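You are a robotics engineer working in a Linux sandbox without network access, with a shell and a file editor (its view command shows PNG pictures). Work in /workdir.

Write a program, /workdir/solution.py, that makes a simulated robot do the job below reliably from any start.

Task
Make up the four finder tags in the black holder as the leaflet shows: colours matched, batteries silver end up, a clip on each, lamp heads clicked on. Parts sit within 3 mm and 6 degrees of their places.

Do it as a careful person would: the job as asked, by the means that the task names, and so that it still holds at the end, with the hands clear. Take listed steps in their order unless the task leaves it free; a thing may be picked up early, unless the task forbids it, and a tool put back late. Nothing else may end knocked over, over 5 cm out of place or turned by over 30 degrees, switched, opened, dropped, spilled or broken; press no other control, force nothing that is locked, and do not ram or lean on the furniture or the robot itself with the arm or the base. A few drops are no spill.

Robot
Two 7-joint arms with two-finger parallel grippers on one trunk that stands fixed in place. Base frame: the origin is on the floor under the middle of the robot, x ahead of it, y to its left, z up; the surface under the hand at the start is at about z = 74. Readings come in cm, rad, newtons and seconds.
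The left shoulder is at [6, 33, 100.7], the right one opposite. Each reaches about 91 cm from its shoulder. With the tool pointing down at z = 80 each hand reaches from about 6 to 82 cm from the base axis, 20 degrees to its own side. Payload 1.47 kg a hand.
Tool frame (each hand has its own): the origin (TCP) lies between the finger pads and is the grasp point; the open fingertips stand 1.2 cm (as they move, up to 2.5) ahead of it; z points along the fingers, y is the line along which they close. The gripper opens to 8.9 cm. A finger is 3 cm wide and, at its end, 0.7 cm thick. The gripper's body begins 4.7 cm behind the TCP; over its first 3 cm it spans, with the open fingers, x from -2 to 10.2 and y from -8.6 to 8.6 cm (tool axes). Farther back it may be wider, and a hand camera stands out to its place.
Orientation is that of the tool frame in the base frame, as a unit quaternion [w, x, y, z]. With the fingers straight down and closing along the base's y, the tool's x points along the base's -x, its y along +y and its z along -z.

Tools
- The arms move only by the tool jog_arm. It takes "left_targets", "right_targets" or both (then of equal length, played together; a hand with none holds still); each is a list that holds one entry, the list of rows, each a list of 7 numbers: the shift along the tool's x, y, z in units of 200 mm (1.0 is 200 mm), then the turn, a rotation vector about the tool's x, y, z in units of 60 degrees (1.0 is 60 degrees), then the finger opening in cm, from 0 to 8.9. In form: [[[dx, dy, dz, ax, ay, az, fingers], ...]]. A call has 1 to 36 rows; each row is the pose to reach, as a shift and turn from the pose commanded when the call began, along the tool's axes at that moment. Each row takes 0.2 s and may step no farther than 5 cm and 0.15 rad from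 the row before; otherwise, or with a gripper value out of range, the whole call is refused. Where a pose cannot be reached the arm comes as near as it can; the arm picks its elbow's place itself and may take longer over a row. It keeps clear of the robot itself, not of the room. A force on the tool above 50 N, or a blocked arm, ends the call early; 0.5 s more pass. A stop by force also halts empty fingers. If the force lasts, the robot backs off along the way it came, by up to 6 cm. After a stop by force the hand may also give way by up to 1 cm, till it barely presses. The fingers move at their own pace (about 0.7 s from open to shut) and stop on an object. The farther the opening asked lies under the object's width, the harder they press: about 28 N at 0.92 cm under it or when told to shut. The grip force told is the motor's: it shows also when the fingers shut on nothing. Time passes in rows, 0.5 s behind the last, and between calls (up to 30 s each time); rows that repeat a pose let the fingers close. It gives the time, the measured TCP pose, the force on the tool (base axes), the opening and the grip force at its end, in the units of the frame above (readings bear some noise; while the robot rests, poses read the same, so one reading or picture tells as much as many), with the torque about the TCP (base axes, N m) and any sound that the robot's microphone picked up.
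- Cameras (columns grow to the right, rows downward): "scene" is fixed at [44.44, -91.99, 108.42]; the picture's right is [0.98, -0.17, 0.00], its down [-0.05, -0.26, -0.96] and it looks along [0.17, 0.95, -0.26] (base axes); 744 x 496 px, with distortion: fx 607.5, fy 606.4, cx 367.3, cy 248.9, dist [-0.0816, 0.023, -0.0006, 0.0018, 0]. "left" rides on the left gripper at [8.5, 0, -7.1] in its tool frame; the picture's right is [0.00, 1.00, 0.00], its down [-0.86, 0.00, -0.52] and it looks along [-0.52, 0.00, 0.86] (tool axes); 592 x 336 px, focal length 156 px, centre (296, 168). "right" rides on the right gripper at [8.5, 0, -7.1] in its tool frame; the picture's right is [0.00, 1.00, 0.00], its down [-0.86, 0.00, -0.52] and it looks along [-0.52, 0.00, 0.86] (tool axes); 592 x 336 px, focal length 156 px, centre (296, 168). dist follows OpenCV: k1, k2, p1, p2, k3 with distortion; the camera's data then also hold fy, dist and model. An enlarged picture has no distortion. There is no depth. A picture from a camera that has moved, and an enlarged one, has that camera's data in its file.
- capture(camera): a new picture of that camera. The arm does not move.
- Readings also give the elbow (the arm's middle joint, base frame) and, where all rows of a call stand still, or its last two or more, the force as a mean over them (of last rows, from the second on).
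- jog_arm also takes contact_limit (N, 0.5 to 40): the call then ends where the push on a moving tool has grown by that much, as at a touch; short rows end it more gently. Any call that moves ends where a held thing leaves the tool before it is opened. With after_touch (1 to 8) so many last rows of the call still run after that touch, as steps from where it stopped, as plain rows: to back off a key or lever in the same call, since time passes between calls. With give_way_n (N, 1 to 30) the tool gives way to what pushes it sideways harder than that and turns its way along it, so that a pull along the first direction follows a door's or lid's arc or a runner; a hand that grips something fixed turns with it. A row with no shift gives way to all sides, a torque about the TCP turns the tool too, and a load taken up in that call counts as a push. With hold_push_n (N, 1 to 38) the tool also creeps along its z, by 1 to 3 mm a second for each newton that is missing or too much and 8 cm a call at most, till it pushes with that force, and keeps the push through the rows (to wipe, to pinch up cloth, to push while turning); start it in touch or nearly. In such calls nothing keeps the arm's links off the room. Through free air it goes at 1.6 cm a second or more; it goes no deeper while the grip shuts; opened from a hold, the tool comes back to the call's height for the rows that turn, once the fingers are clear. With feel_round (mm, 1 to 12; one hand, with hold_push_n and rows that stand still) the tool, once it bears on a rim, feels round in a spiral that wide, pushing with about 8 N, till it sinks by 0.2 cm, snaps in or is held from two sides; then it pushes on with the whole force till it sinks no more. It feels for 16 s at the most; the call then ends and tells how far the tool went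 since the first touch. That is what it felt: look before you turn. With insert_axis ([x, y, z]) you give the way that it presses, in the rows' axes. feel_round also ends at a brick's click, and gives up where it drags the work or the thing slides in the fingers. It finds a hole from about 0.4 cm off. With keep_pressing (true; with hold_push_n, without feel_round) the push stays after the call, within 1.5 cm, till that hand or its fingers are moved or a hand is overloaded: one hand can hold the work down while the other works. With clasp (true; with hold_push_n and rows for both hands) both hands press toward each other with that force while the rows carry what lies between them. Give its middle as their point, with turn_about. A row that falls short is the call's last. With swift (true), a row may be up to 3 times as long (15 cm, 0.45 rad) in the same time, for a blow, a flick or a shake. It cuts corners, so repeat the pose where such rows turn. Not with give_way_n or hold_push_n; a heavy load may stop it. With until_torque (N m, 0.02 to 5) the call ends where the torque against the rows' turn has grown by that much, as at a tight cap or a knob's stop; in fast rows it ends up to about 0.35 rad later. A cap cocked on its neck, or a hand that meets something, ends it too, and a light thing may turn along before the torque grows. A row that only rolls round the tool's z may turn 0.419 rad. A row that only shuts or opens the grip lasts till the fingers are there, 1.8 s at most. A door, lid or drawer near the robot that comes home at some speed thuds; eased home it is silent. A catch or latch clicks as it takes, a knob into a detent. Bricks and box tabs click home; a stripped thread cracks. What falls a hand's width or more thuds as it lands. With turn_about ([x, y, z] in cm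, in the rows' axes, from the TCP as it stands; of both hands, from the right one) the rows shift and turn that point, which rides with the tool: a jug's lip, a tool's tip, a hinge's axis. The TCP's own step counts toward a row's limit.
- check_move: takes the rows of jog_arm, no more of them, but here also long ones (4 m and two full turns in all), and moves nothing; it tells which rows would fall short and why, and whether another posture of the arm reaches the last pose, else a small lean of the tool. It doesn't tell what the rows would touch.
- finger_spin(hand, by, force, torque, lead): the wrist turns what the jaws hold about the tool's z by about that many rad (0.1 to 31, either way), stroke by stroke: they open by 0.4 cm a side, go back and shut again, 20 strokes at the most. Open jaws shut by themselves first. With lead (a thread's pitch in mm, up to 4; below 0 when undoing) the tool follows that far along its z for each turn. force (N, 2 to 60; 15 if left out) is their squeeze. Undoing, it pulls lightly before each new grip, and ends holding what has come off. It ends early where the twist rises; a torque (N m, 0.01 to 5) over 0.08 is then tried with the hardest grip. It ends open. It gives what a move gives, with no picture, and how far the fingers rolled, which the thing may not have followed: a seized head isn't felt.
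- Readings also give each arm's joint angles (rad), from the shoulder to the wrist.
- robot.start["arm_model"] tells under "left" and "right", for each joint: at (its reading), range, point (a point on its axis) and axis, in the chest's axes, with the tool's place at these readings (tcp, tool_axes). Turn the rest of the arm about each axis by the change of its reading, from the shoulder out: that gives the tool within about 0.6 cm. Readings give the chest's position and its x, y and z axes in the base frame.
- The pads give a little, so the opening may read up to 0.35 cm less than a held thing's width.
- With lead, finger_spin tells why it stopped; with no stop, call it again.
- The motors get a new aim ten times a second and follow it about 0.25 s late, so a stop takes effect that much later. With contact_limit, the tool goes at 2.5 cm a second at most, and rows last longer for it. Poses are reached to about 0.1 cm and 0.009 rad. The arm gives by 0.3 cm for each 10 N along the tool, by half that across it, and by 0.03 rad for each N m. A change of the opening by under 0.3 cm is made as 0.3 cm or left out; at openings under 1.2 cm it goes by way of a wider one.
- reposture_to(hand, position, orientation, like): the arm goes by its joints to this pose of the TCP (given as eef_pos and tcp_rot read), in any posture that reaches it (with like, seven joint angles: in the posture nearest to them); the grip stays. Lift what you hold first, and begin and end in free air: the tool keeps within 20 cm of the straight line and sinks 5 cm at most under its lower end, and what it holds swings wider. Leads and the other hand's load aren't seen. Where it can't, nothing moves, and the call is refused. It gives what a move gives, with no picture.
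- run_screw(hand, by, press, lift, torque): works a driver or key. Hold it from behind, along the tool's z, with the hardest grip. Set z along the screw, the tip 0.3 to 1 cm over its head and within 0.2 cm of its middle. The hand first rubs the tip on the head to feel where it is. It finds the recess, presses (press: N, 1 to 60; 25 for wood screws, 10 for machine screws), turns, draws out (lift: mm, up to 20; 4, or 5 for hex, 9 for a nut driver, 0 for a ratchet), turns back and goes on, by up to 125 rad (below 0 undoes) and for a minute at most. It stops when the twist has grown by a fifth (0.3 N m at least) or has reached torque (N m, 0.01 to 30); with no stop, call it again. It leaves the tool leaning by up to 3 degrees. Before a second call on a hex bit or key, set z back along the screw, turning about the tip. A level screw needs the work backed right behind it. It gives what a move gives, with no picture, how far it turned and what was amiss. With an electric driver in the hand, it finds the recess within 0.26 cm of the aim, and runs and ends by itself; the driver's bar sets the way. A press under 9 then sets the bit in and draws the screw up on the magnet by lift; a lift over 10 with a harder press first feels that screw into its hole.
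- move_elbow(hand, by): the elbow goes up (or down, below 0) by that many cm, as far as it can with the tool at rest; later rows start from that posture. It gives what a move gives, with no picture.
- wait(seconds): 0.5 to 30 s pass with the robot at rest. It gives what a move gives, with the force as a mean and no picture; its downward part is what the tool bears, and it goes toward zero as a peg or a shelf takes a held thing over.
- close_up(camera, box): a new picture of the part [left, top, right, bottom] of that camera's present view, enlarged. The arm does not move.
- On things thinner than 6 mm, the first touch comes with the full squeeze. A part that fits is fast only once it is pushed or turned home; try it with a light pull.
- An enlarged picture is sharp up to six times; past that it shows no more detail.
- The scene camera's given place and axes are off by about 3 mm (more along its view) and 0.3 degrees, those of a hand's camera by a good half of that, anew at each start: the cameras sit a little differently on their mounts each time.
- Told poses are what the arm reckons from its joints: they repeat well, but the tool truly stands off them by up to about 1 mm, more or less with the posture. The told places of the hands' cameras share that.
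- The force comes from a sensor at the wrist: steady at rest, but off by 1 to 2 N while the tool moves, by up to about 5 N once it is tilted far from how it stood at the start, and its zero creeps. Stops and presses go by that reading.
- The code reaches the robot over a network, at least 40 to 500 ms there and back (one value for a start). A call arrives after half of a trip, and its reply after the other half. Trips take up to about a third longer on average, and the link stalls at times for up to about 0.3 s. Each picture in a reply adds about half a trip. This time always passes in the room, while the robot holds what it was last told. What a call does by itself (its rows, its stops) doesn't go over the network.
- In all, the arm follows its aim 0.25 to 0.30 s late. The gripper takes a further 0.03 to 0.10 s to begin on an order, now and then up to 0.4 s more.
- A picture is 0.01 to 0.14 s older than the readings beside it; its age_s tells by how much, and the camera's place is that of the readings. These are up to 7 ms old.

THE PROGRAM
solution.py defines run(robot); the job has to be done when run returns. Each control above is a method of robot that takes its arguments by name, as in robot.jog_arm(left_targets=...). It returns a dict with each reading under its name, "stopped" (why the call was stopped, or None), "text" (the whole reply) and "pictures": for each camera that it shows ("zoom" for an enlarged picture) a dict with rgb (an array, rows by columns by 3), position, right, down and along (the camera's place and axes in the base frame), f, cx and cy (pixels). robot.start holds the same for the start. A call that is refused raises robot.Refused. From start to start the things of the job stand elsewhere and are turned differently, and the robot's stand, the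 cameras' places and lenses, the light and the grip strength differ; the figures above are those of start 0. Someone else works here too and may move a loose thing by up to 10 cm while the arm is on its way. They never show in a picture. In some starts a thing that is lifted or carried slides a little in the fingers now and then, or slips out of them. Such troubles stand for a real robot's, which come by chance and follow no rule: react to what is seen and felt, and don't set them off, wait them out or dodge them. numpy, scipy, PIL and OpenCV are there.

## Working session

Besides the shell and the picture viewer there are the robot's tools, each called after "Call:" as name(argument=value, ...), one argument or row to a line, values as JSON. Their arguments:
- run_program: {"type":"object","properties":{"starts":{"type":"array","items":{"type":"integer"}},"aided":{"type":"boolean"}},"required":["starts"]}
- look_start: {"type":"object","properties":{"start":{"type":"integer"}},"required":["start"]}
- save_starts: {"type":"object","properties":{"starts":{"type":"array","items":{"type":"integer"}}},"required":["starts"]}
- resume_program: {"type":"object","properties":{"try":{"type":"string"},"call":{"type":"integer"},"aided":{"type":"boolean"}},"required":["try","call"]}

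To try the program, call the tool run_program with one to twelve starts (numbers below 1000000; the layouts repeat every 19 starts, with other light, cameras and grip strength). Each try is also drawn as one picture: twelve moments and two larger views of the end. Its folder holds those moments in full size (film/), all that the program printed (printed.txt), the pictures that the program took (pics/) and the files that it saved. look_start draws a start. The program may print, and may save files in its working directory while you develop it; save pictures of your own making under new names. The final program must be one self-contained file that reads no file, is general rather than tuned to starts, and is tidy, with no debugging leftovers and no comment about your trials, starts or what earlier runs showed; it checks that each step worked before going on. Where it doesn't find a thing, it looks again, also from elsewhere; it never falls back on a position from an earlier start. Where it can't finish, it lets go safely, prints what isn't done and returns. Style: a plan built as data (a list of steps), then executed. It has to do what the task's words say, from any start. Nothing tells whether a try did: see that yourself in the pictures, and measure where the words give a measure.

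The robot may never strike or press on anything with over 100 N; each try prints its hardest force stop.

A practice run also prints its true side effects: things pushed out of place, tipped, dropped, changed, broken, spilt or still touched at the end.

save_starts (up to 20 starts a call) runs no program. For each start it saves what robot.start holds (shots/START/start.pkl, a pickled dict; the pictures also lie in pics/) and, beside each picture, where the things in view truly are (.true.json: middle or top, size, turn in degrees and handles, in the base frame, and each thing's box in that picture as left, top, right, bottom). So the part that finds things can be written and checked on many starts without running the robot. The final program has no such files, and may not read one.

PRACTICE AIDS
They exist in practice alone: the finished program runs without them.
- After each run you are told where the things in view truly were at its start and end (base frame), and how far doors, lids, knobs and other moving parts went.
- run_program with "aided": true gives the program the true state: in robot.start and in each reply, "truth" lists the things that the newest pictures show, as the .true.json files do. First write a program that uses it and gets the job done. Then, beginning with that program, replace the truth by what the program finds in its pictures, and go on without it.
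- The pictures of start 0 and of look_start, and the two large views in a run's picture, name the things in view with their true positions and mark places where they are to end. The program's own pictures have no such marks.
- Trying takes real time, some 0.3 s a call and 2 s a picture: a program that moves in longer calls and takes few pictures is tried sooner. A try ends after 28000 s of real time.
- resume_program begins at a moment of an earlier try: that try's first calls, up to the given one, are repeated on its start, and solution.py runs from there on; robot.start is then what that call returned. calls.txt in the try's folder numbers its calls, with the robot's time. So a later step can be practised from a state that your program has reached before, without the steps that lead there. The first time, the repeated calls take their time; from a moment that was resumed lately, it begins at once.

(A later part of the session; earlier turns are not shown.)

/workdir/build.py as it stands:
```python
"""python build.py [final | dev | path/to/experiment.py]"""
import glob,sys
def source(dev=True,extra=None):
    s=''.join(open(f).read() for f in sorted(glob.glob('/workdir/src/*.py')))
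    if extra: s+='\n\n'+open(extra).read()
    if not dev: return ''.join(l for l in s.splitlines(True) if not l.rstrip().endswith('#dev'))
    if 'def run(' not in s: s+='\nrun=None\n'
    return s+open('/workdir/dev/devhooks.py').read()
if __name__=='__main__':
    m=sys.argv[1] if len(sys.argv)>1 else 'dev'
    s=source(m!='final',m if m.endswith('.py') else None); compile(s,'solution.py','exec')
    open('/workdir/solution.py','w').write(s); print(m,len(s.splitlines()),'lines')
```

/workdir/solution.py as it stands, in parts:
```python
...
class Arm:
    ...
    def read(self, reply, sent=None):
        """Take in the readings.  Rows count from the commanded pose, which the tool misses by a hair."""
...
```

Call:
run_program(
  starts=[136,137,138,139,140,141,142,143,144,145,146,147],
  aided=true,
)

```text
start 136: the program ran to its end; ended at 864 s after 524 calls; force stops 0; side effects: none; picture: runs/033_start136/film.png
truly, at the start (base frame, cm): tag barrel middle [35.2, 11.3, 77.2], turned 30.0 degrees; battery middle [46.1, 8.3, 76.7], turned -90.0 degrees; parcel clip middle [63.1, -36.9, 74.4], turned -89.0 degrees; tag barrel middle [48.0, -15.4, 77.2], turned 164.0 degrees; battery middle [46.1, 3.1, 76.7], turned -90.0 degrees; parcel clip middle [49.0, -35.8, 74.6], turned -49.0 degrees; tag barrel middle [44.8, -10.6, 77.2], turned 37.0 degrees; battery middle [46.1, -2.1, 76.7], turned -90.0 degrees; parcel clip middle [33.5, -13.1, 74.4], turned -2.0 degrees; tag barrel middle [35.2, -4.8, 77.2], turned -169.0 degrees; battery middle [46.1, -7.3, 76.7], turned -90.0 degrees; parcel clip middle [62.0, -29.5, 74.4], turned 63.0 degrees; lamp head middle [34.5, -30.9, 75.3], turned 0.0 degrees; lamp head middle [35.3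, -39.3, 75.3], turned 127.0 degrees; lamp head middle [37.9, -20.8, 75.3], turned 114.0 degrees; lamp head middle [43.4, -40.3, 75.3], turned 81.0 degrees
truly, at the end (base frame, cm): tag barrel middle [57.0, -4.7, 77.8], turned 36.0 degrees; parcel clip middle [56.9, -10.9, 78.7], turned -91.0 degrees; tag barrel middle [57.1, -10.9, 77.8], turned 158.0 degrees; parcel clip middle [57.0, -23.2, 78.7], turned -89.0 degrees; tag barrel middle [57.1, -17.1, 77.8], turned 53.0 degrees; parcel clip middle [56.9, -4.7, 78.7], turned -91.0 degrees; tag barrel middle [57.1, -23.3, 77.8], turned 162.0 degrees; parcel clip middle [57.0, -17.1, 78.7], turned -89.0 degrees; lamp head middle [57.1, -4.7, 82.6], turned 121.0 degrees; lamp head middle [57.1, -10.9, 82.5], turned -165.0 degrees; lamp head middle [57.1, -17.1, 82.5], turned -90.0 degrees; lamp head middle [57.1, -23.3, 82.5], turned -115.0 degrees; tag leaflet middle [79.8, -13.1, 87.3], turned -84.0 degrees; white plug middle [33.6, 33.0, 74.5], turned 180.0 degrees; yellow plug middle [41.8, 37.6, 74.6], turned 180.0 degrees; red plug middle [50.0, 36.8, 74.6], turned 180.0 degrees
All four tags are made up.

start 137: the program ran to its end; ended at 835 s after 506 calls; force stops 0; side effects: none; picture: runs/033_start137/film.png
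truly, at the start (base frame, cm): tag barrel middle [65.6, 17.2, 77.2], turned 119.0 degrees; battery middle [51.1, 18.3, 76.7], turned -90.0 degrees; parcel clip middle [56.8, 12.4, 74.4], turned 82.0 degrees; tag barrel middle [44.9, -6.7, 77.2], turned 152.0 degrees; battery middle [51.1, 13.1, 76.7], turned -90.0 degrees; parcel clip middle [69.0, -19.3, 74.4], turned -43.0 degrees; tag barrel middle [47.5, -13.3, 77.2], turned -163.0 degrees; battery middle [51.1, 7.9, 76.7], turned -90.0 degrees; parcel clip middle [50.4, -3.5, 74.4], turned 21.0 degrees; tag barrel middle [43.9, 1.2, 77.2], turned -12.0 degrees; battery middle [51.1, 2.7, 76.7], turned -90.0 degrees; parcel clip middle [65.3, -26.7, 74.4], turned -89.0 degrees; lamp head middle [38.8, -13.0, 75.3], turned -89.0 degrees; lamp head middle [40.6, -26.0, 75.3], turned 161.0 degrees; lamp head middle [47.1, -26.4, 75.3], turned -112.0 degrees; lamp head middle [46.4, -19.4, 75.3], turned -133.0 degrees
truly, at the end (base frame, cm): tag barrel middle [62.1, 5.3, 77.8], turned 119.0 degrees; battery middle [62.2, -13.2, 79.6], turned -112.0 degrees; parcel clip middle [61.9, 5.3, 78.7], turned -90.0 degrees; tag barrel middle [62.1, -0.9, 77.8], turned 158.0 degrees; battery middle [62.2, -7.0, 79.6], turned -95.0 degrees; parcel clip middle [62.0, -7.1, 78.7], turned -91.0 degrees; tag barrel middle [62.1, -7.1, 77.8], turned -163.0 degrees; parcel clip middle [62.0, -1.0, 78.7], turned -91.0 degrees; tag barrel middle [62.1, -13.3, 77.8], turned -12.0 degrees; battery middle [62.1, -0.9, 79.6], turned -81.0 degrees; parcel clip middle [62.0, -13.2, 78.7], turned -90.0 degrees; lamp head middle [62.1, 5.3, 82.5], turned 150.0 degrees; lamp head middle [62.1, -0.9, 82.5], turned -150.0 degrees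; lamp head middle [62.1, -7.1, 82.5], turned -76.0 degrees; lamp head middle [62.1, -13.3, 82.5], turned -140.0 degrees; white plug middle [38.6, 43.0, 74.5], turned -180.0 degrees
All four tags are made up.

start 138: the program ran to its end; ended at 1007 s after 557 calls; force stops 0; side effects: none; picture: runs/033_start138/film.png
truly, at the start (base frame, cm): tag barrel middle [40.4, 12.1, 77.2], turned 89.0 degrees; battery middle [46.1, 23.3, 76.7], turned -90.0 degrees; parcel clip middle [43.3, 1.4, 74.4], turned 109.0 degrees; tag barrel middle [35.0, 23.1, 77.2], turned -152.0 degrees; battery middle [46.1, 18.1, 76.7], turned -90.0 degrees; parcel clip middle [36.0, 16.2, 74.4], turned -70.0 degrees; tag barrel middle [38.4, -4.9, 77.2], turned -129.0 degrees; battery middle [46.1, 12.9, 76.7], turned -90.0 degrees; parcel clip middle [59.7, -18.0, 74.4], turned -168.0 degrees; tag barrel middle [32.0, -4.4, 77.2], turned 1.0 degrees; battery middle [46.1, 7.7, 76.7], turned -90.0 degrees; parcel clip middle [32.0, -22.2, 74.4], turned -167.0 degrees; lamp head middle [55.1, -23.8, 75.3], turned -102.0 degrees; lamp head middle [40.0, -25.4, 75.3], turned 125.0 degrees; lamp head middle [34.3, -14.0, 75.3], turned -16.0 degrees; lamp head middle [39.2, -20.0, 75.3], turned -130.0 degrees
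truly, at the end (base frame, cm): tag barrel middle [57.1, 10.4, 77.8], turned 90.0 degrees; battery middle [57.1, -8.2, 79.6], turned -102.0 degrees; parcel clip middle [57.0, 10.4, 78.7], turned -89.0 degrees; tag barrel middle [57.1, 4.1, 77.8], turned -151.0 degrees; parcel clip middle [57.0, -2.0, 78.7], turned -88.0 degrees; tag barrel middle [57.1, -2.0, 77.8], turned -118.0 degrees; parcel clip middle [57.0, 4.2, 78.7], turned -90.0 degrees; tag barrel middle [57.1, -8.3, 77.8], turned 2.0 degrees; parcel clip middle [56.9, -8.3, 78.7], turned -90.0 degrees; lamp head middle [57.1, 10.4, 82.5], turned 137.0 degrees; lamp head middle [57.1, 4.1, 82.5], turned 152.0 degrees; lamp head middle [57.1, -2.0, 82.5], turned -90.0 degrees; lamp head middle [57.1, -8.3, 82.5], turned -150.0 degrees; white plug middle [33.6, 48.0, 74.5], turned -180.0 degrees; yellow plug middle [41.8, 52.7, 74.6], turned -180.0 degrees; green plug middle [37.7, 38.6, 74.5], turned -180.0 degrees
All four tags are made up.

start 139: the program ran to its end; ended at 849 s after 512 calls; force stops 0; side effects: none; picture: runs/033_start139/film.png
truly, at the start (base frame, cm): tag barrel middle [31.9, 27.8, 77.2], turned 158.0 degrees; battery middle [46.1, 18.3, 76.7], turned -90.0 degrees; parcel clip middle [42.5, -4.5, 74.4], turned 100.0 degrees; tag barrel middle [51.1, 3.6, 77.2], turned 143.0 degrees; battery middle [46.1, 13.1, 76.7], turned -90.0 degrees; parcel clip middle [31.6, -11.9, 74.4], turned 15.0 degrees; tag barrel middle [51.1, 13.9, 77.2], turned -82.0 degrees; battery middle [46.1, 7.9, 76.7], turned -90.0 degrees; parcel clip middle [32.5, -20.8, 74.4], turned 118.0 degrees; tag barrel middle [32.9, 14.8, 77.2], turned -175.0 degrees; battery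 middle [46.1, 2.7, 76.7], turned -90.0 degrees; parcel clip middle [35.1, 5.4, 74.4], turned 58.0 degrees; lamp head middle [52.1, -5.2, 75.3], turned -96.0 degrees; lamp head middle [37.6, -7.6, 75.3], turned -106.0 degrees; lamp head middle [50.2, -18.5, 75.3], turned 65.0 degrees; lamp head middle [39.9, -18.0, 75.3], turned 87.0 degrees
truly, at the end (base frame, cm): tag barrel middle [57.1, 5.3, 77.8], turned 157.0 degrees; parcel clip middle [57.0, 5.2, 78.7], turned -90.0 degrees; parcel clip middle [57.0, -7.1, 78.7], turned -90.0 degrees; tag barrel middle [57.1, -7.1, 77.8], turned -76.0 degrees; parcel clip middle [57.0, -13.4, 78.7], turned -91.0 degrees; tag barrel middle [57.1, -13.3, 77.8], turned -175.0 degrees; lamp head middle [57.1, 5.3, 82.5], turned -155.0 degrees; lamp head middle [57.1, -7.1, 82.5], turned -164.0 degrees; lamp head middle [57.1, -13.3, 82.5], turned -149.0 degrees; steel roller middle [50.7, -50.0, 76.4], turned 0.0 degrees; tag leaflet middle [74.7, -6.3, 87.3], turned -83.0 degrees; brake roller middle [56.5, -50.0, 76.4], turned 0.0 degrees; green plug middle [37.7, 33.6, 74.5], turned 180.0 degrees
All four tags are made up.

start 140: the program ran to its end; ended at 1134 s after 558 calls; force stops 0; side effects: none; picture: runs/033_start140/film.png
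truly, at the start (base frame, cm): tag barrel middle [55.4, 16.6, 77.2], turned 89.0 degrees; battery middle [61.1, 28.3, 76.7], turned -90.0 degrees; parcel clip middle [79.8, -14.4, 74.4], turned -91.0 degrees; tag barrel middle [52.3, 22.6, 77.2], turned 73.0 degrees; battery middle [61.1, 23.1, 76.7], turned -90.0 degrees; parcel clip middle [54.5, -11.5, 74.4], turned -43.0 degrees; tag barrel middle [47.3, -11.9, 77.2], turned -54.0 degrees; battery middle [61.1, 17.9, 76.7], turned -90.0 degrees; parcel clip middle [47.8, 13.4, 74.4], turned 145.0 degrees; tag barrel middle [54.1, -6.1, 77.2], turned 119.0 degrees; battery middle [61.1, 12.7, 76.7], turned -90.0 degrees; parcel clip middle [66.9, -2.3, 74.4], turned -14.0 degrees; lamp head middle [47.7, -21.2, 75.3], turned -166.0 degrees; lamp head middle [77.0, -19.6, 75.3], turned 10.0 degrees; lamp head middle [66.4, 4.5, 75.3], turned -82.0 degrees; lamp head middle [55.7, 1.3, 75.3], turned -116.0 degrees
truly, at the end (base frame, cm): tag barrel middle [72.1, 15.3, 77.8], turned 89.0 degrees; parcel clip middle [72.0, -3.3, 78.7], turned -89.0 degrees; tag barrel middle [72.1, 9.1, 77.8], turned 73.0 degrees; parcel clip middle [72.0, 2.9, 78.7], turned -90.0 degrees; tag barrel middle [72.1, 2.9, 77.8], turned -38.0 degrees; parcel clip middle [72.0, 9.1, 78.7], turned -90.0 degrees; tag barrel middle [72.1, -3.3, 77.8], turned 134.0 degrees; parcel clip middle [72.0, 15.3, 78.7], turned -89.0 degrees; lamp head middle [72.1, 15.3, 82.5], turned 178.0 degrees; lamp head middle [72.1, 9.1, 82.5], turned 176.0 degrees; lamp head middle [72.1, 2.9, 82.5], turned -149.0 degrees; lamp head middle [72.2, -3.3, 82.5], turned 91.0 degrees; tag leaflet middle [88.8, 13.1, 87.3], turned -93.0 degrees; green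 plug middle [52.7, 43.6, 74.5], turned -180.0 degrees
the red lamp head has been moved; trying again
All four tags are made up.

start 141: the program ran to its end; ended at 1064 s after 596 calls; force stops 0; side effects: none; picture: runs/033_start141/film.png
truly, at the start (base frame, cm): tag barrel middle [65.5, 23.0, 77.2], turned -23.0 degrees; battery middle [51.1, 18.3, 76.7], turned -90.0 degrees; parcel clip middle [61.1, 16.3, 74.4], turned 153.0 degrees; tag barrel middle [48.8, -5.4, 77.2], turned 175.0 degrees; battery middle [51.1, 13.1, 76.7], turned -90.0 degrees; parcel clip middle [41.7, -20.8, 74.4], turned 136.0 degrees; tag barrel middle [56.2, 8.7, 77.2], turned -77.0 degrees; battery middle [51.1, 7.9, 76.7], turned -90.0 degrees; parcel clip middle [41.6, 2.7, 74.4], turned 177.0 degrees; tag barrel middle [40.7, 12.0, 77.2], turned -153.0 degrees; battery middle [51.1, 2.7, 76.7], turned -90.0 degrees; parcel clip middle [51.8, -32.2, 74.4], turned -40.0 degrees; lamp head middle [57.5, -16.0, 75.3], turned 49.0 degrees; lamp head middle [58.3, -32.6, 75.3], turned 98.0 degrees; lamp head middle [42.9, -30.6, 75.3], turned 129.0 degrees; lamp head middle [64.2, -29.6, 75.3], turned -53.0 degrees
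truly, at the end (base frame, cm): tag barrel middle [62.1, 5.3, 77.8], turned -24.0 degrees; parcel clip middle [62.0, 5.3, 78.7], turned -89.0 degrees; tag barrel middle [62.1, -0.9, 77.8], turned 174.0 degrees; parcel clip middle [62.0, -7.1, 78.7], turned -90.0 degrees; tag barrel middle [62.1, -7.1, 77.8], turned -77.0 degrees; parcel clip middle [62.0, -0.8, 78.7], turned -89.0 degrees; tag barrel middle [62.1, -13.2, 77.8], turned 176.0 degrees; parcel clip middle [62.0, -13.2, 78.7], turned -88.0 degrees; lamp head middle [62.1, 5.3, 82.5], turned 98.0 degrees; lamp head middle [62.1, -0.9, 82.5], turned 150.0 degrees; lamp head middle [62.1, -7.1, 82.5], turned -78.0 degrees; lamp head middle [62.1, -13.2, 82.5], turned 163.0 degrees; white plug middle [38.6, 43.0, 74.5], turned -180.0 degrees; yellow plug middle [46.8, 47.7, 74.6], turned -180.0 degrees; green plug middle [42.7, 33.6, 74.5], turned -180.0 degrees; red plug middle [55.0, 46.8, 74.6], turned -180.0 degrees
the left arm was stopped: stopped in row 5 (left hand): the held thing left the tool; the commanded ; trying again
the battery does not lie as it did; trying again
the battery can't be fitted as it is held; trying again
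All four tags are made up.

start 142: the program ran to its end; ended at 942 s after 509 calls; force stops 0; side effects: none; picture: runs/033_start142/film.png
truly, at the start (base frame, cm): tag barrel middle [49.7, 4.5, 77.2], turned 86.0 degrees; battery middle [51.1, 23.3, 76.7], turned -90.0 degrees; parcel clip middle [56.2, 13.4, 74.4], turned 102.0 degrees; tag barrel middle [67.8, 18.0, 77.2], turned -160.0 degrees; battery middle [51.1, 18.1, 76.7], turned -90.0 degrees; parcel clip middle [57.8, -11.0, 74.4], turned 24.0 degrees; tag barrel middle [43.9, -9.8, 77.2], turned -88.0 degrees; battery middle [51.1, 12.9, 76.7], turned -90.0 degrees; parcel clip middle [39.6, -1.9, 74.4], turned -46.0 degrees; tag barrel middle [54.8, 32.3, 77.2], turned -29.0 degrees; battery middle [51.1, 7.7, 76.7], turned -90.0 degrees; parcel clip middle [59.0, 8.1, 75.8], turned -42.0 degrees; lamp head middle [42.7, -16.4, 75.3], turned -163.0 degrees; lamp head middle [62.2, -20.2, 75.3], turned -121.0 degrees; lamp head middle [42.9, 11.2, 75.3], turned -158.0 degrees; lamp head middle [55.1, 0.4, 75.3], turned -100.0 degrees
truly, at the end (base frame, cm): tag barrel middle [62.1, 10.3, 77.8], turned -154.0 degrees; parcel clip middle [61.9, 4.1, 78.7], turned -89.0 degrees; tag barrel middle [62.1, 4.1, 77.8], turned -161.0 degrees; parcel clip middle [62.0, -8.3, 78.7], turned -91.0 degrees; tag barrel middle [62.1, -2.1, 77.8], turned -87.0 degrees; parcel clip middle [62.0, 10.3, 78.7], turned -89.0 degrees; tag barrel middle [62.1, -8.3, 77.8], turned -30.0 degrees; parcel clip middle [62.0, -2.1, 78.7], turned -89.0 degrees; lamp head middle [62.1, 10.3, 82.5], turned 76.0 degrees; lamp head middle [62.1, 4.1, 82.6], turned 165.0 degrees; lamp head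 middle [62.1, -2.1, 82.5], turned -150.0 degrees; lamp head middle [62.1, -8.3, 82.5], turned -177.0 degrees; steel roller middle [55.7, -45.0, 76.4], turned 0.0 degrees; green plug middle [42.7, 38.6, 74.5], turned -180.0 degrees
All four tags are made up.

start 143: the program ran to its end; ended at 1042 s after 582 calls; force stops 0; side effects: none; picture: runs/033_start143/film.png
truly, at the start (base frame, cm): tag barrel middle [42.7, 25.4, 77.2], turned -136.0 degrees; battery middle [51.1, 18.3, 76.7], turned -90.0 degrees; parcel clip middle [59.7, -16.2, 75.2], turned -63.0 degrees; tag barrel middle [39.8, 6.6, 77.2], turned 121.0 degrees; battery middle [51.1, 13.1, 76.7], turned -90.0 degrees; parcel clip middle [40.0, -11.7, 74.4], turned -26.0 degrees; tag barrel middle [58.1, 19.4, 77.2], turned 155.0 degrees; battery middle [51.1, 7.9, 76.7], turned -90.0 degrees; parcel clip middle [41.7, -18.2, 74.4], turned 60.0 degrees; tag barrel middle [47.1, 11.4, 77.2], turned 132.0 degrees; battery middle [51.1, 2.7, 76.7], turned -90.0 degrees; parcel clip middle [61.3, -28.0, 74.4], turned 82.0 degrees; lamp head middle [42.6, -4.1, 75.3], turned 49.0 degrees; lamp head middle [49.9, -5.7, 75.3], turned -46.0 degrees; lamp head middle [34.7, -3.4, 75.3], turned -143.0 degrees; lamp head middle [68.7, -25.2, 75.3], turned -135.0 degrees
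truly, at the end (base frame, cm): tag barrel middle [62.1, 5.3, 77.8], turned -135.0 degrees; parcel clip middle [62.0, -13.4, 78.7], turned -91.0 degrees; tag barrel middle [62.1, -0.9, 77.8], turned 121.0 degrees; parcel clip middle [62.0, 5.3, 78.7], turned -90.0 degrees; tag barrel middle [62.1, -7.1, 77.8], turned 154.0 degrees; parcel clip middle [62.0, -1.0, 78.7], turned -89.0 degrees; tag barrel middle [62.1, -13.3, 77.8], turned 131.0 degrees; parcel clip middle [62.0, -7.1, 78.7], turned -92.0 degrees; lamp head middle [62.1, 5.3, 82.5], turned -151.0 degrees; lamp head middle [62.1, -0.9, 82.5], turned -154.0 degrees; lamp head middle [62.1, -7.1, 82.6], turned -164.0 degrees; lamp head middle [62.1, -13.3, 82.5], turned 149.0 degrees; white plug middle [38.6, 43.0, 74.5], turned 180.0 degrees; yellow plug middle [46.8, 47.6, 74.6], turned 180.0 degrees; tag leaflet middle [77.3, 6.0, 87.3], turned -78.0 degrees; green plug middle [42.7, 33.6, 74.5], turned 180.0 degrees
All four tags are made up.

start 144: the program ran to its end; ended at 972 s after 547 calls; force stops 0; side effects: none; picture: runs/033_start144/film.png
truly, at the start (base frame, cm): tag barrel middle [39.1, 19.5, 77.2], turned -77.0 degrees; battery middle [46.1, 18.3, 76.7], turned -90.0 degrees; parcel clip middle [53.9, -11.8, 75.8], turned -73.0 degrees; tag barrel middle [31.9, -5.8, 77.2], turned -112.0 degrees; battery middle [46.1, 13.1, 76.7], turned -90.0 degrees; parcel clip middle [35.8, -21.4, 74.4], turned 46.0 degrees; tag barrel middle [43.7, 25.1, 77.2], turned -95.0 degrees; battery middle [46.1, 7.9, 76.7], turned -90.0 degrees; parcel clip middle [51.3, 7.4, 74.4], turned -175.0 degrees; tag barrel middle [34.3, 0.6, 77.2], turned 15.0 degrees;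 battery middle [46.1, 2.7, 76.7], turned -90.0 degrees; parcel clip middle [63.1, -29.9, 74.4], turned -69.0 degrees; lamp head middle [46.2, -31.0, 75.3], turned 65.0 degrees; lamp head middle [41.3, 5.8, 75.3], turned 137.0 degrees; lamp head middle [49.6, -24.4, 75.3], turned -90.0 degrees; lamp head middle [46.1, -4.5, 75.3], turned 170.0 degrees
truly, at the end (base frame, cm): tag barrel middle [57.1, 5.3, 77.8], turned -77.0 degrees; parcel clip middle [56.9, -13.3, 78.7], turned -90.0 degrees; tag barrel middle [57.1, -0.8, 77.8], turned -113.0 degrees; battery middle [57.1, -7.0, 79.6], turned -95.0 degrees; parcel clip middle [57.0, 5.4, 78.7], turned -91.0 degrees; tag barrel middle [57.1, -7.1, 77.8], turned -94.0 degrees; battery middle [57.1, 5.4, 79.6], turned -80.0 degrees; parcel clip middle [57.0, -7.1, 78.7], turned -89.0 degrees; tag barrel middle [57.1, -13.3, 77.8], turned 38.0 degrees; parcel clip middle [57.0, -0.8, 78.7], turned -89.0 degrees; lamp head middle [57.1, 5.3, 82.5], turned 135.0 degrees; lamp head middle [57.1, -0.8, 82.5], turned 101.0 degrees; lamp head middle [57.1, -7.1, 82.5], turned 153.0 degrees; lamp head middle [57.1, -13.3, 82.5], turned -151.0 degrees; white plug middle [33.6, 43.0, 74.5], turned -180.0 degrees; yellow plug middle [41.8, 47.7, 74.6], turned -180.0 degrees
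there is no way to take a clip for the blue tag; trying again
All four tags are made up.

start 145: the program ran to its end; ended at 883 s after 494 calls; force stops 0; side effects: none; picture: runs/033_start145/film.png
truly, at the start (base frame, cm): tag barrel middle [42.1, 25.8, 77.2], turned 83.0 degrees; battery middle [46.1, 13.3, 76.7], turned -90.0 degrees; parcel clip middle [49.8, -9.5, 74.4], turned -109.0 degrees; tag barrel middle [41.5, -5.3, 77.2], turned -7.0 degrees; battery middle [46.1, 8.1, 76.7], turned -90.0 degrees; parcel clip middle [39.2, -33.8, 74.4], turned -88.0 degrees; tag barrel middle [50.3, -14.7, 77.2], turned 122.0 degrees; battery middle [46.1, 2.9, 76.7], turned -90.0 degrees; parcel clip middle [51.7, -28.0, 74.4], turned 143.0 degrees; tag barrel middle [41.7, 20.3, 77.2], turned 59.0 degrees; battery middle [46.1, -2.3, 76.7], turned -90.0 degrees; parcel clip middle [58.2, -29.6, 74.4], turned -5.0 degrees; lamp head middle [34.3, -19.6, 75.3], turned -129.0 degrees; lamp head middle [33.6, -25.9, 75.3], turned 93.0 degrees; lamp head middle [34.0, 0.7, 75.3], turned -40.0 degrees; lamp head middle [39.7, -13.5, 75.3], turned 154.0 degrees
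truly, at the end (base frame, cm): tag barrel middle [57.1, 0.3, 77.8], turned 83.0 degrees; battery middle [57.1, -18.3, 79.6], turned -106.0 degrees; parcel clip middle [57.0, 0.2, 78.7], turned -92.0 degrees; tag barrel middle [57.1, -5.9, 77.8], turned -7.0 degrees; parcel clip middle [57.0, -18.2, 78.7], turned -91.0 degrees; tag barrel middle [57.1, -12.1, 77.8], turned 123.0 degrees; parcel clip middle [57.0, -12.1, 78.7], turned -89.0 degrees; tag barrel middle [57.1, -18.2, 77.8], turned 66.0 degrees; parcel clip middle [57.0, -5.9, 78.7], turned -89.0 degrees; lamp head middle [57.1, 0.3, 82.5], turned -151.0 degrees; lamp head middle [57.1, -5.9, 82.5], turned -148.0 degrees; lamp head middle [57.1, -12.2, 82.6], turned -150.0 degrees; lamp head middle [57.1, -18.2, 82.5], turned -165.0 degrees; white plug middle [33.6, 38.0, 74.5], turned -180.0 degrees; yellow plug middle [41.8, 42.7, 74.6], turned -180.0 degrees; red plug middle [50.0, 41.8, 74.6], turned -180.0 degrees
the left arm was stopped: stopped in row 13 (left hand): the held thing left the tool; the commanded; trying again
All four tags are made up.

start 146: the program ran to its end; ended at 817 s after 487 calls; force stops 0; side effects: none; picture: runs/033_start146/film.png
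truly, at the start (base frame, cm): tag barrel middle [46.8, 45.6, 77.2], turned -162.0 degrees; battery middle [51.1, 28.3, 76.7], turned -90.0 degrees; parcel clip middle [35.6, 24.0, 74.4], turned 35.0 degrees; tag barrel middle [64.0, 29.0, 77.2], turned -164.0 degrees; battery middle [51.1, 23.1, 76.7], turned -90.0 degrees; parcel clip middle [58.2, 27.2, 74.4], turned 61.0 degrees; tag barrel middle [54.1, 38.6, 77.2], turned 95.0 degrees; battery middle [51.1, 17.9, 76.7], turned -90.0 degrees; parcel clip middle [41.9, -0.1, 74.4], turned -7.0 degrees; tag barrel middle [42.9, 17.2, 77.2], turned -76.0 degrees; battery middle [51.1, 12.7, 76.7], turned -90.0 degrees; parcel clip middle [54.6, 6.4, 74.4], turned 170.0 degrees; lamp head middle [56.2, -10.5, 75.3], turned -136.0 degrees; lamp head middle [48.5, 5.5, 75.3], turned -173.0 degrees; lamp head middle [49.7, -19.8, 75.3], turned 160.0 degrees; lamp head middle [39.6, -12.2, 75.3], turned 160.0 degrees
truly, at the end (base frame, cm): tag barrel middle [62.1, 15.3, 77.8], turned -162.0 degrees; parcel clip middle [62.0, 9.1, 78.7], turned -91.0 degrees; tag barrel middle [62.1, 9.1, 77.8], turned -163.0 degrees; parcel clip middle [62.0, -3.4, 78.7], turned -91.0 degrees; tag barrel middle [62.1, 2.9, 77.8], turned 95.0 degrees; parcel clip middle [62.0, 15.3, 78.7], turned -91.0 degrees; tag barrel middle [62.1, -3.3, 77.8], turned -76.0 degrees; parcel clip middle [61.9, 2.9, 78.7], turned -91.0 degrees; lamp head middle [62.1, 15.3, 82.5], turned 104.0 degrees; lamp head middle [62.1, 9.1, 82.5], turned 75.0 degrees; lamp head middle [62.1, 2.9, 82.5], turned 143.0 degrees; lamp head middle [62.1, -3.3, 82.5], turned -151.0 degrees; tag leaflet middle [81.1, 8.3, 87.3], turned -79.0 degrees; steel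 roller middle [55.7, -40.0, 76.4], turned 0.0 degrees; green plug middle [42.7, 43.6, 74.5], turned 180.0 degrees
All four tags are made up.

start 147: the program ran to its end; ended at 923 s after 524 calls; force stops 0; side effects: none; picture: runs/033_start147/film.png
truly, at the start (base frame, cm): tag barrel middle [37.0, -5.4, 77.2], turned 113.0 degrees; battery middle [46.1, 8.3, 76.7], turned -90.0 degrees; parcel clip middle [40.1, -32.2, 74.4], turned -106.0 degrees; tag barrel middle [52.0, 13.0, 77.2], turned 6.0 degrees; battery middle [46.1, 3.1, 76.7], turned -90.0 degrees; parcel clip middle [56.6, 5.2, 74.4], turned 56.0 degrees; tag barrel middle [46.3, 16.3, 77.2], turned -117.0 degrees; battery middle [46.1, -2.1, 76.7], turned -90.0 degrees; parcel clip middle [42.6, -13.6, 74.4], turned 18.0 degrees; tag barrel middle [37.3, 4.1, 77.2], turned -171.0 degrees; battery middle [46.1, -7.3, 76.7], turned -90.0 degrees; parcel clip middle [31.9, -37.7, 74.4], turned 10.0 degrees; lamp head middle [49.8, -7.1, 75.3], turned 79.0 degrees; lamp head middle [36.2, -15.3, 75.3], turned -32.0 degrees; lamp head middle [37.6, -26.8, 75.3], turned -173.0 degrees; lamp head middle [49.2, -14.3, 75.3], turned -72.0 degrees
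truly, at the end (base frame, cm): tag barrel middle [57.1, -4.7, 77.8], turned 113.0 degrees; battery middle [57.1, -23.3, 79.6], turned -105.0 degrees; parcel clip middle [57.0, -17.0, 78.7], turned -91.0 degrees; tag barrel middle [57.1, -10.8, 77.8], turned 6.0 degrees; parcel clip middle [57.0, -4.7, 78.7], turned -91.0 degrees; tag barrel middle [57.1, -17.1, 77.8], turned -127.0 degrees; parcel clip middle [57.0, -10.8, 78.7], turned -91.0 degrees; tag barrel middle [57.1, -23.3, 77.8], turned -170.0 degrees; parcel clip middle [57.0, -23.3, 78.7], turned -90.0 degrees; lamp head middle [57.1, -4.7, 82.5], turned 110.0 degrees; lamp head middle [57.1, -10.8, 82.5], turned 149.0 degrees; lamp head middle [57.1, -17.1, 82.5], turned -165.0 degrees; lamp head middle [57.1, -23.3, 82.5], turned -93.0 degrees; tag leaflet middle [77.2, -3.4, 87.3], turned -101.0 degrees; white plug middle [33.6, 33.0, 74.5], turned -180.0 degrees; yellow plug middle [41.8, 37.7, 74.6], turned -180.0 degrees
All four tags are made up.
```

```bash
cd /workdir
grep -a 'verify yellow lamp' runs/033_start139/log.txt | tail -1; grep -a -c snap runs/033_*/log.txt | cut -d: -f2 | tr '\n' ' '; echo; grep -a 'MOVE\|PUSH\|TROUBLE\|not easy\|inspect\|near the hole\|lost' runs/033_start144/log.txt | grep -av 'barrel left\|barrel right\|battery\|lamp head [lr]' | cut -c1-175; python - <<'E'
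from PIL import Image
a=Image.open('/workdir/runs/033_start139/film.png').crop((0,600,1280,1000)); a.save('/workdir/tmp/show.png')
E
```

```text
verify yellow lamp head 0.664 [0.089 -0.096 -0.310] 
4 4 4 4 4 4 4 4 4 4 4 4 
  near the hole clip 6.278
  near the hole clip 4.062
  near the hole clip 22.000
  near the hole clip 22.000
inspect clip 0.900 [35.23 -21.06 74.71]z[-0.480 0.474 0.739]x[0.527 -0.518 0.674]
MOVE red clip right fit 4.250 [35.05 -20.88 76.86]z[0.004 -0.006 -1.000]x[-0.712 0.702 -0.007] lean 42.000 0.900 spin 0.000
inspect clip 0.871 [63.59 -29.71 74.89]z[0.638 0.238 0.733]x[-0.685 -0.259 0.681]
MOVE yellow clip right fit 3.038 [63.85 -29.62 77.03]z[-0.015 -0.004 -1.000]x[0.936 0.352 -0.016] lean 42.000 0.900 spin 0.000
  not easy None [0, 5.2]
  not easy None [0, 5.2]
  not easy None [0, 5.2]
inspect clip 0.832 [51.20 6.665 74.90]z[0.061 -0.675 0.735]x[-0.066 0.732 0.678]
  not easy None [4.9, 0]
MOVE green clip right aside 6.018 [50.94 9.573 77.16]z[0.003 -0.040 -0.999]x[-0.090 0.995 -0.040] lean -45.000 0.900 spin 0.000
inspect clip 0.793 [35.15 9.568 74.87]z[0.331 -0.594 0.733]x[-0.359 0.639 0.680]
MOVE green clip left fit 3.442 [35.28 9.330 77.01]z[-0.006 0.014 -1.000]x[0.488 -0.872 -0.015] lean 42.000 0.900 spin 0.000
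  not easy None [0]
TROUBLE there is no way to take a clip for the blue tag 
inspect clip 0.697 [53.91 -11.81 76.54]z[-0.162 -0.001 0.987]x[-0.941 -0.302 -0.155]
MOVE blue clip left fit 4.161 [53.49 -11.81 79.12]z[0.162 0.001 -0.987]x[0.986 0.045 0.162] lean 0.000 0.900 spin 15.000
  not easy 5.397 [1.3]
  not easy 6.568 [1.3]
  not easy 17.515 [2.7]
  not easy 5.397 [1.3]
  not easy 6.934 [1.2]
inspect yellow lamp head 0.872 [36.88 3.176 75.40]z[0.500 0.865 -0.041]x[0.021 0.036 0.999]
  not easy 17.015 [2.2]
inspect green lamp head 0.875 [36.73 3.247 75.41]z[0.507 0.861 -0.038]x[0.019 0.033 0.999]
```

View /workdir/tmp/show.png

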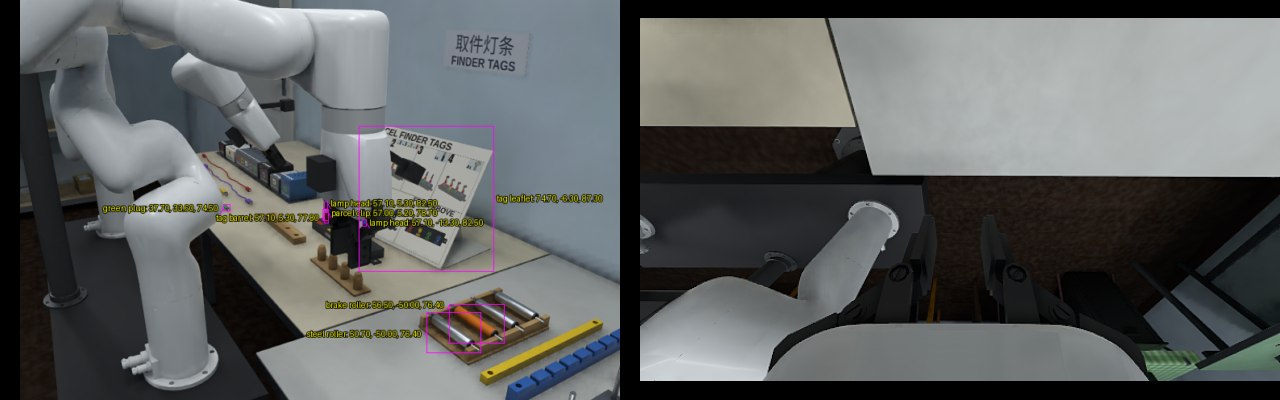

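```bash
cd /workdir && python build.py final && grep -n 'DEV\|note(\|pickle\|open(' solution.py; awk 'length>120' solution.py; wc solution.py; ls; ls src
```

```text
final 2363 lines
  2363  14196 117192 solution.py
build.py
dev
pics
runs
shots
solution.py
src
start0
tmp
a_head.py
b_geometry.py
c_things.py
d_vision.py
e_arm.py
f_planner.py
g_bench.py
h_hands.py
i_job.py
```

```bash
cd /workdir && cp solution.py tmp/solution_034.py && python -c "
import ast,sys
ast.parse(open('solution.py').read())
import importlib.util
s=importlib.util.spec_from_file_location('s','solution.py');m=importlib.util.module_from_spec(s);s.loader.exec_module(m);print('ok', m.run)
"; python -m pyflakes solution.py 2>&1 | head; grep -n -i 'start [0-9]\|trial\|run [0-9]\|earlier\|debug\|TODO' solution.py | head; diff tmp/solution_030.py solution.py | head -200
```

```text
ok <function run at 0x7f5e61824ae0>
python3.13: No module named pyflakes
1944:        offset is a trial shift along and across the line of sight, in units of the part's play.
343a344
>     misses are the tool poses from which it could not be taken.
350a352
>         self.misses = []
647a650
> FEW_EDGES = 40
1263a1267,1269
>     for miss in part.misses:
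>         costs += 3 * ((np.linalg.norm(tools[:, :3, 3] - miss[:3, 3], axis=1) < 2.5)
>                       & (np.einsum("nij,ij->n", tools[:, :3, :3], miss[:3, :3]) > 1 + 2 * np.cos(25 * DEG)))
1486c1492,1495
<         """An arm and its tool pose for a look at a point, from a direction unlike a given one."""
---
>         """An arm and its tool pose for a look at a point, from a direction unlike a given one.
> 
>         How a fitted clip is turned shows best from the side of its tail.
>         """
1496a1506,1507
>             if target and target.tag and target.shape is CLIP:
>                 cost += 12 * max(abs(line @ self.holder.at[:3, 1]) - 0.3, 0)
1728c1739
<         """Check a part's pose from where the hand is; returns the tool pose that goes with it."""
---
>         """Check a part's pose from where the hand is, unless it is hidden; returns the tool pose that goes with it."""
1730c1741,1743
<         at, support, _ = fit([part.shape], [view], part.at, UNMOVED, 0.2, self.things(part))
---
>         at, support, count = fit([part.shape], [view], part.at, UNMOVED, 0.2, self.things(part))
>         if count < FEW_EDGES:
>             return tool
1743a1757
>         part.misses.append(move.tool)
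1762a1777
>         part.misses.pop()
1779c1794,1795
<         if found.support > 0.45:
---
>         seen = found.support > 0.45 and found.count > FEW_EDGES
>         if seen:
1781c1797
<         return found.support > 0.45
---
>         return seen
2160c2176
<             return kind is CLIPS and abs(self.twist(at)) > MOST_TWIST * (1.3 if self.fitted(HEADS, colour) else 1)
---
>             return kind is CLIPS and abs(self.twist(at)) > MOST_TWIST
```

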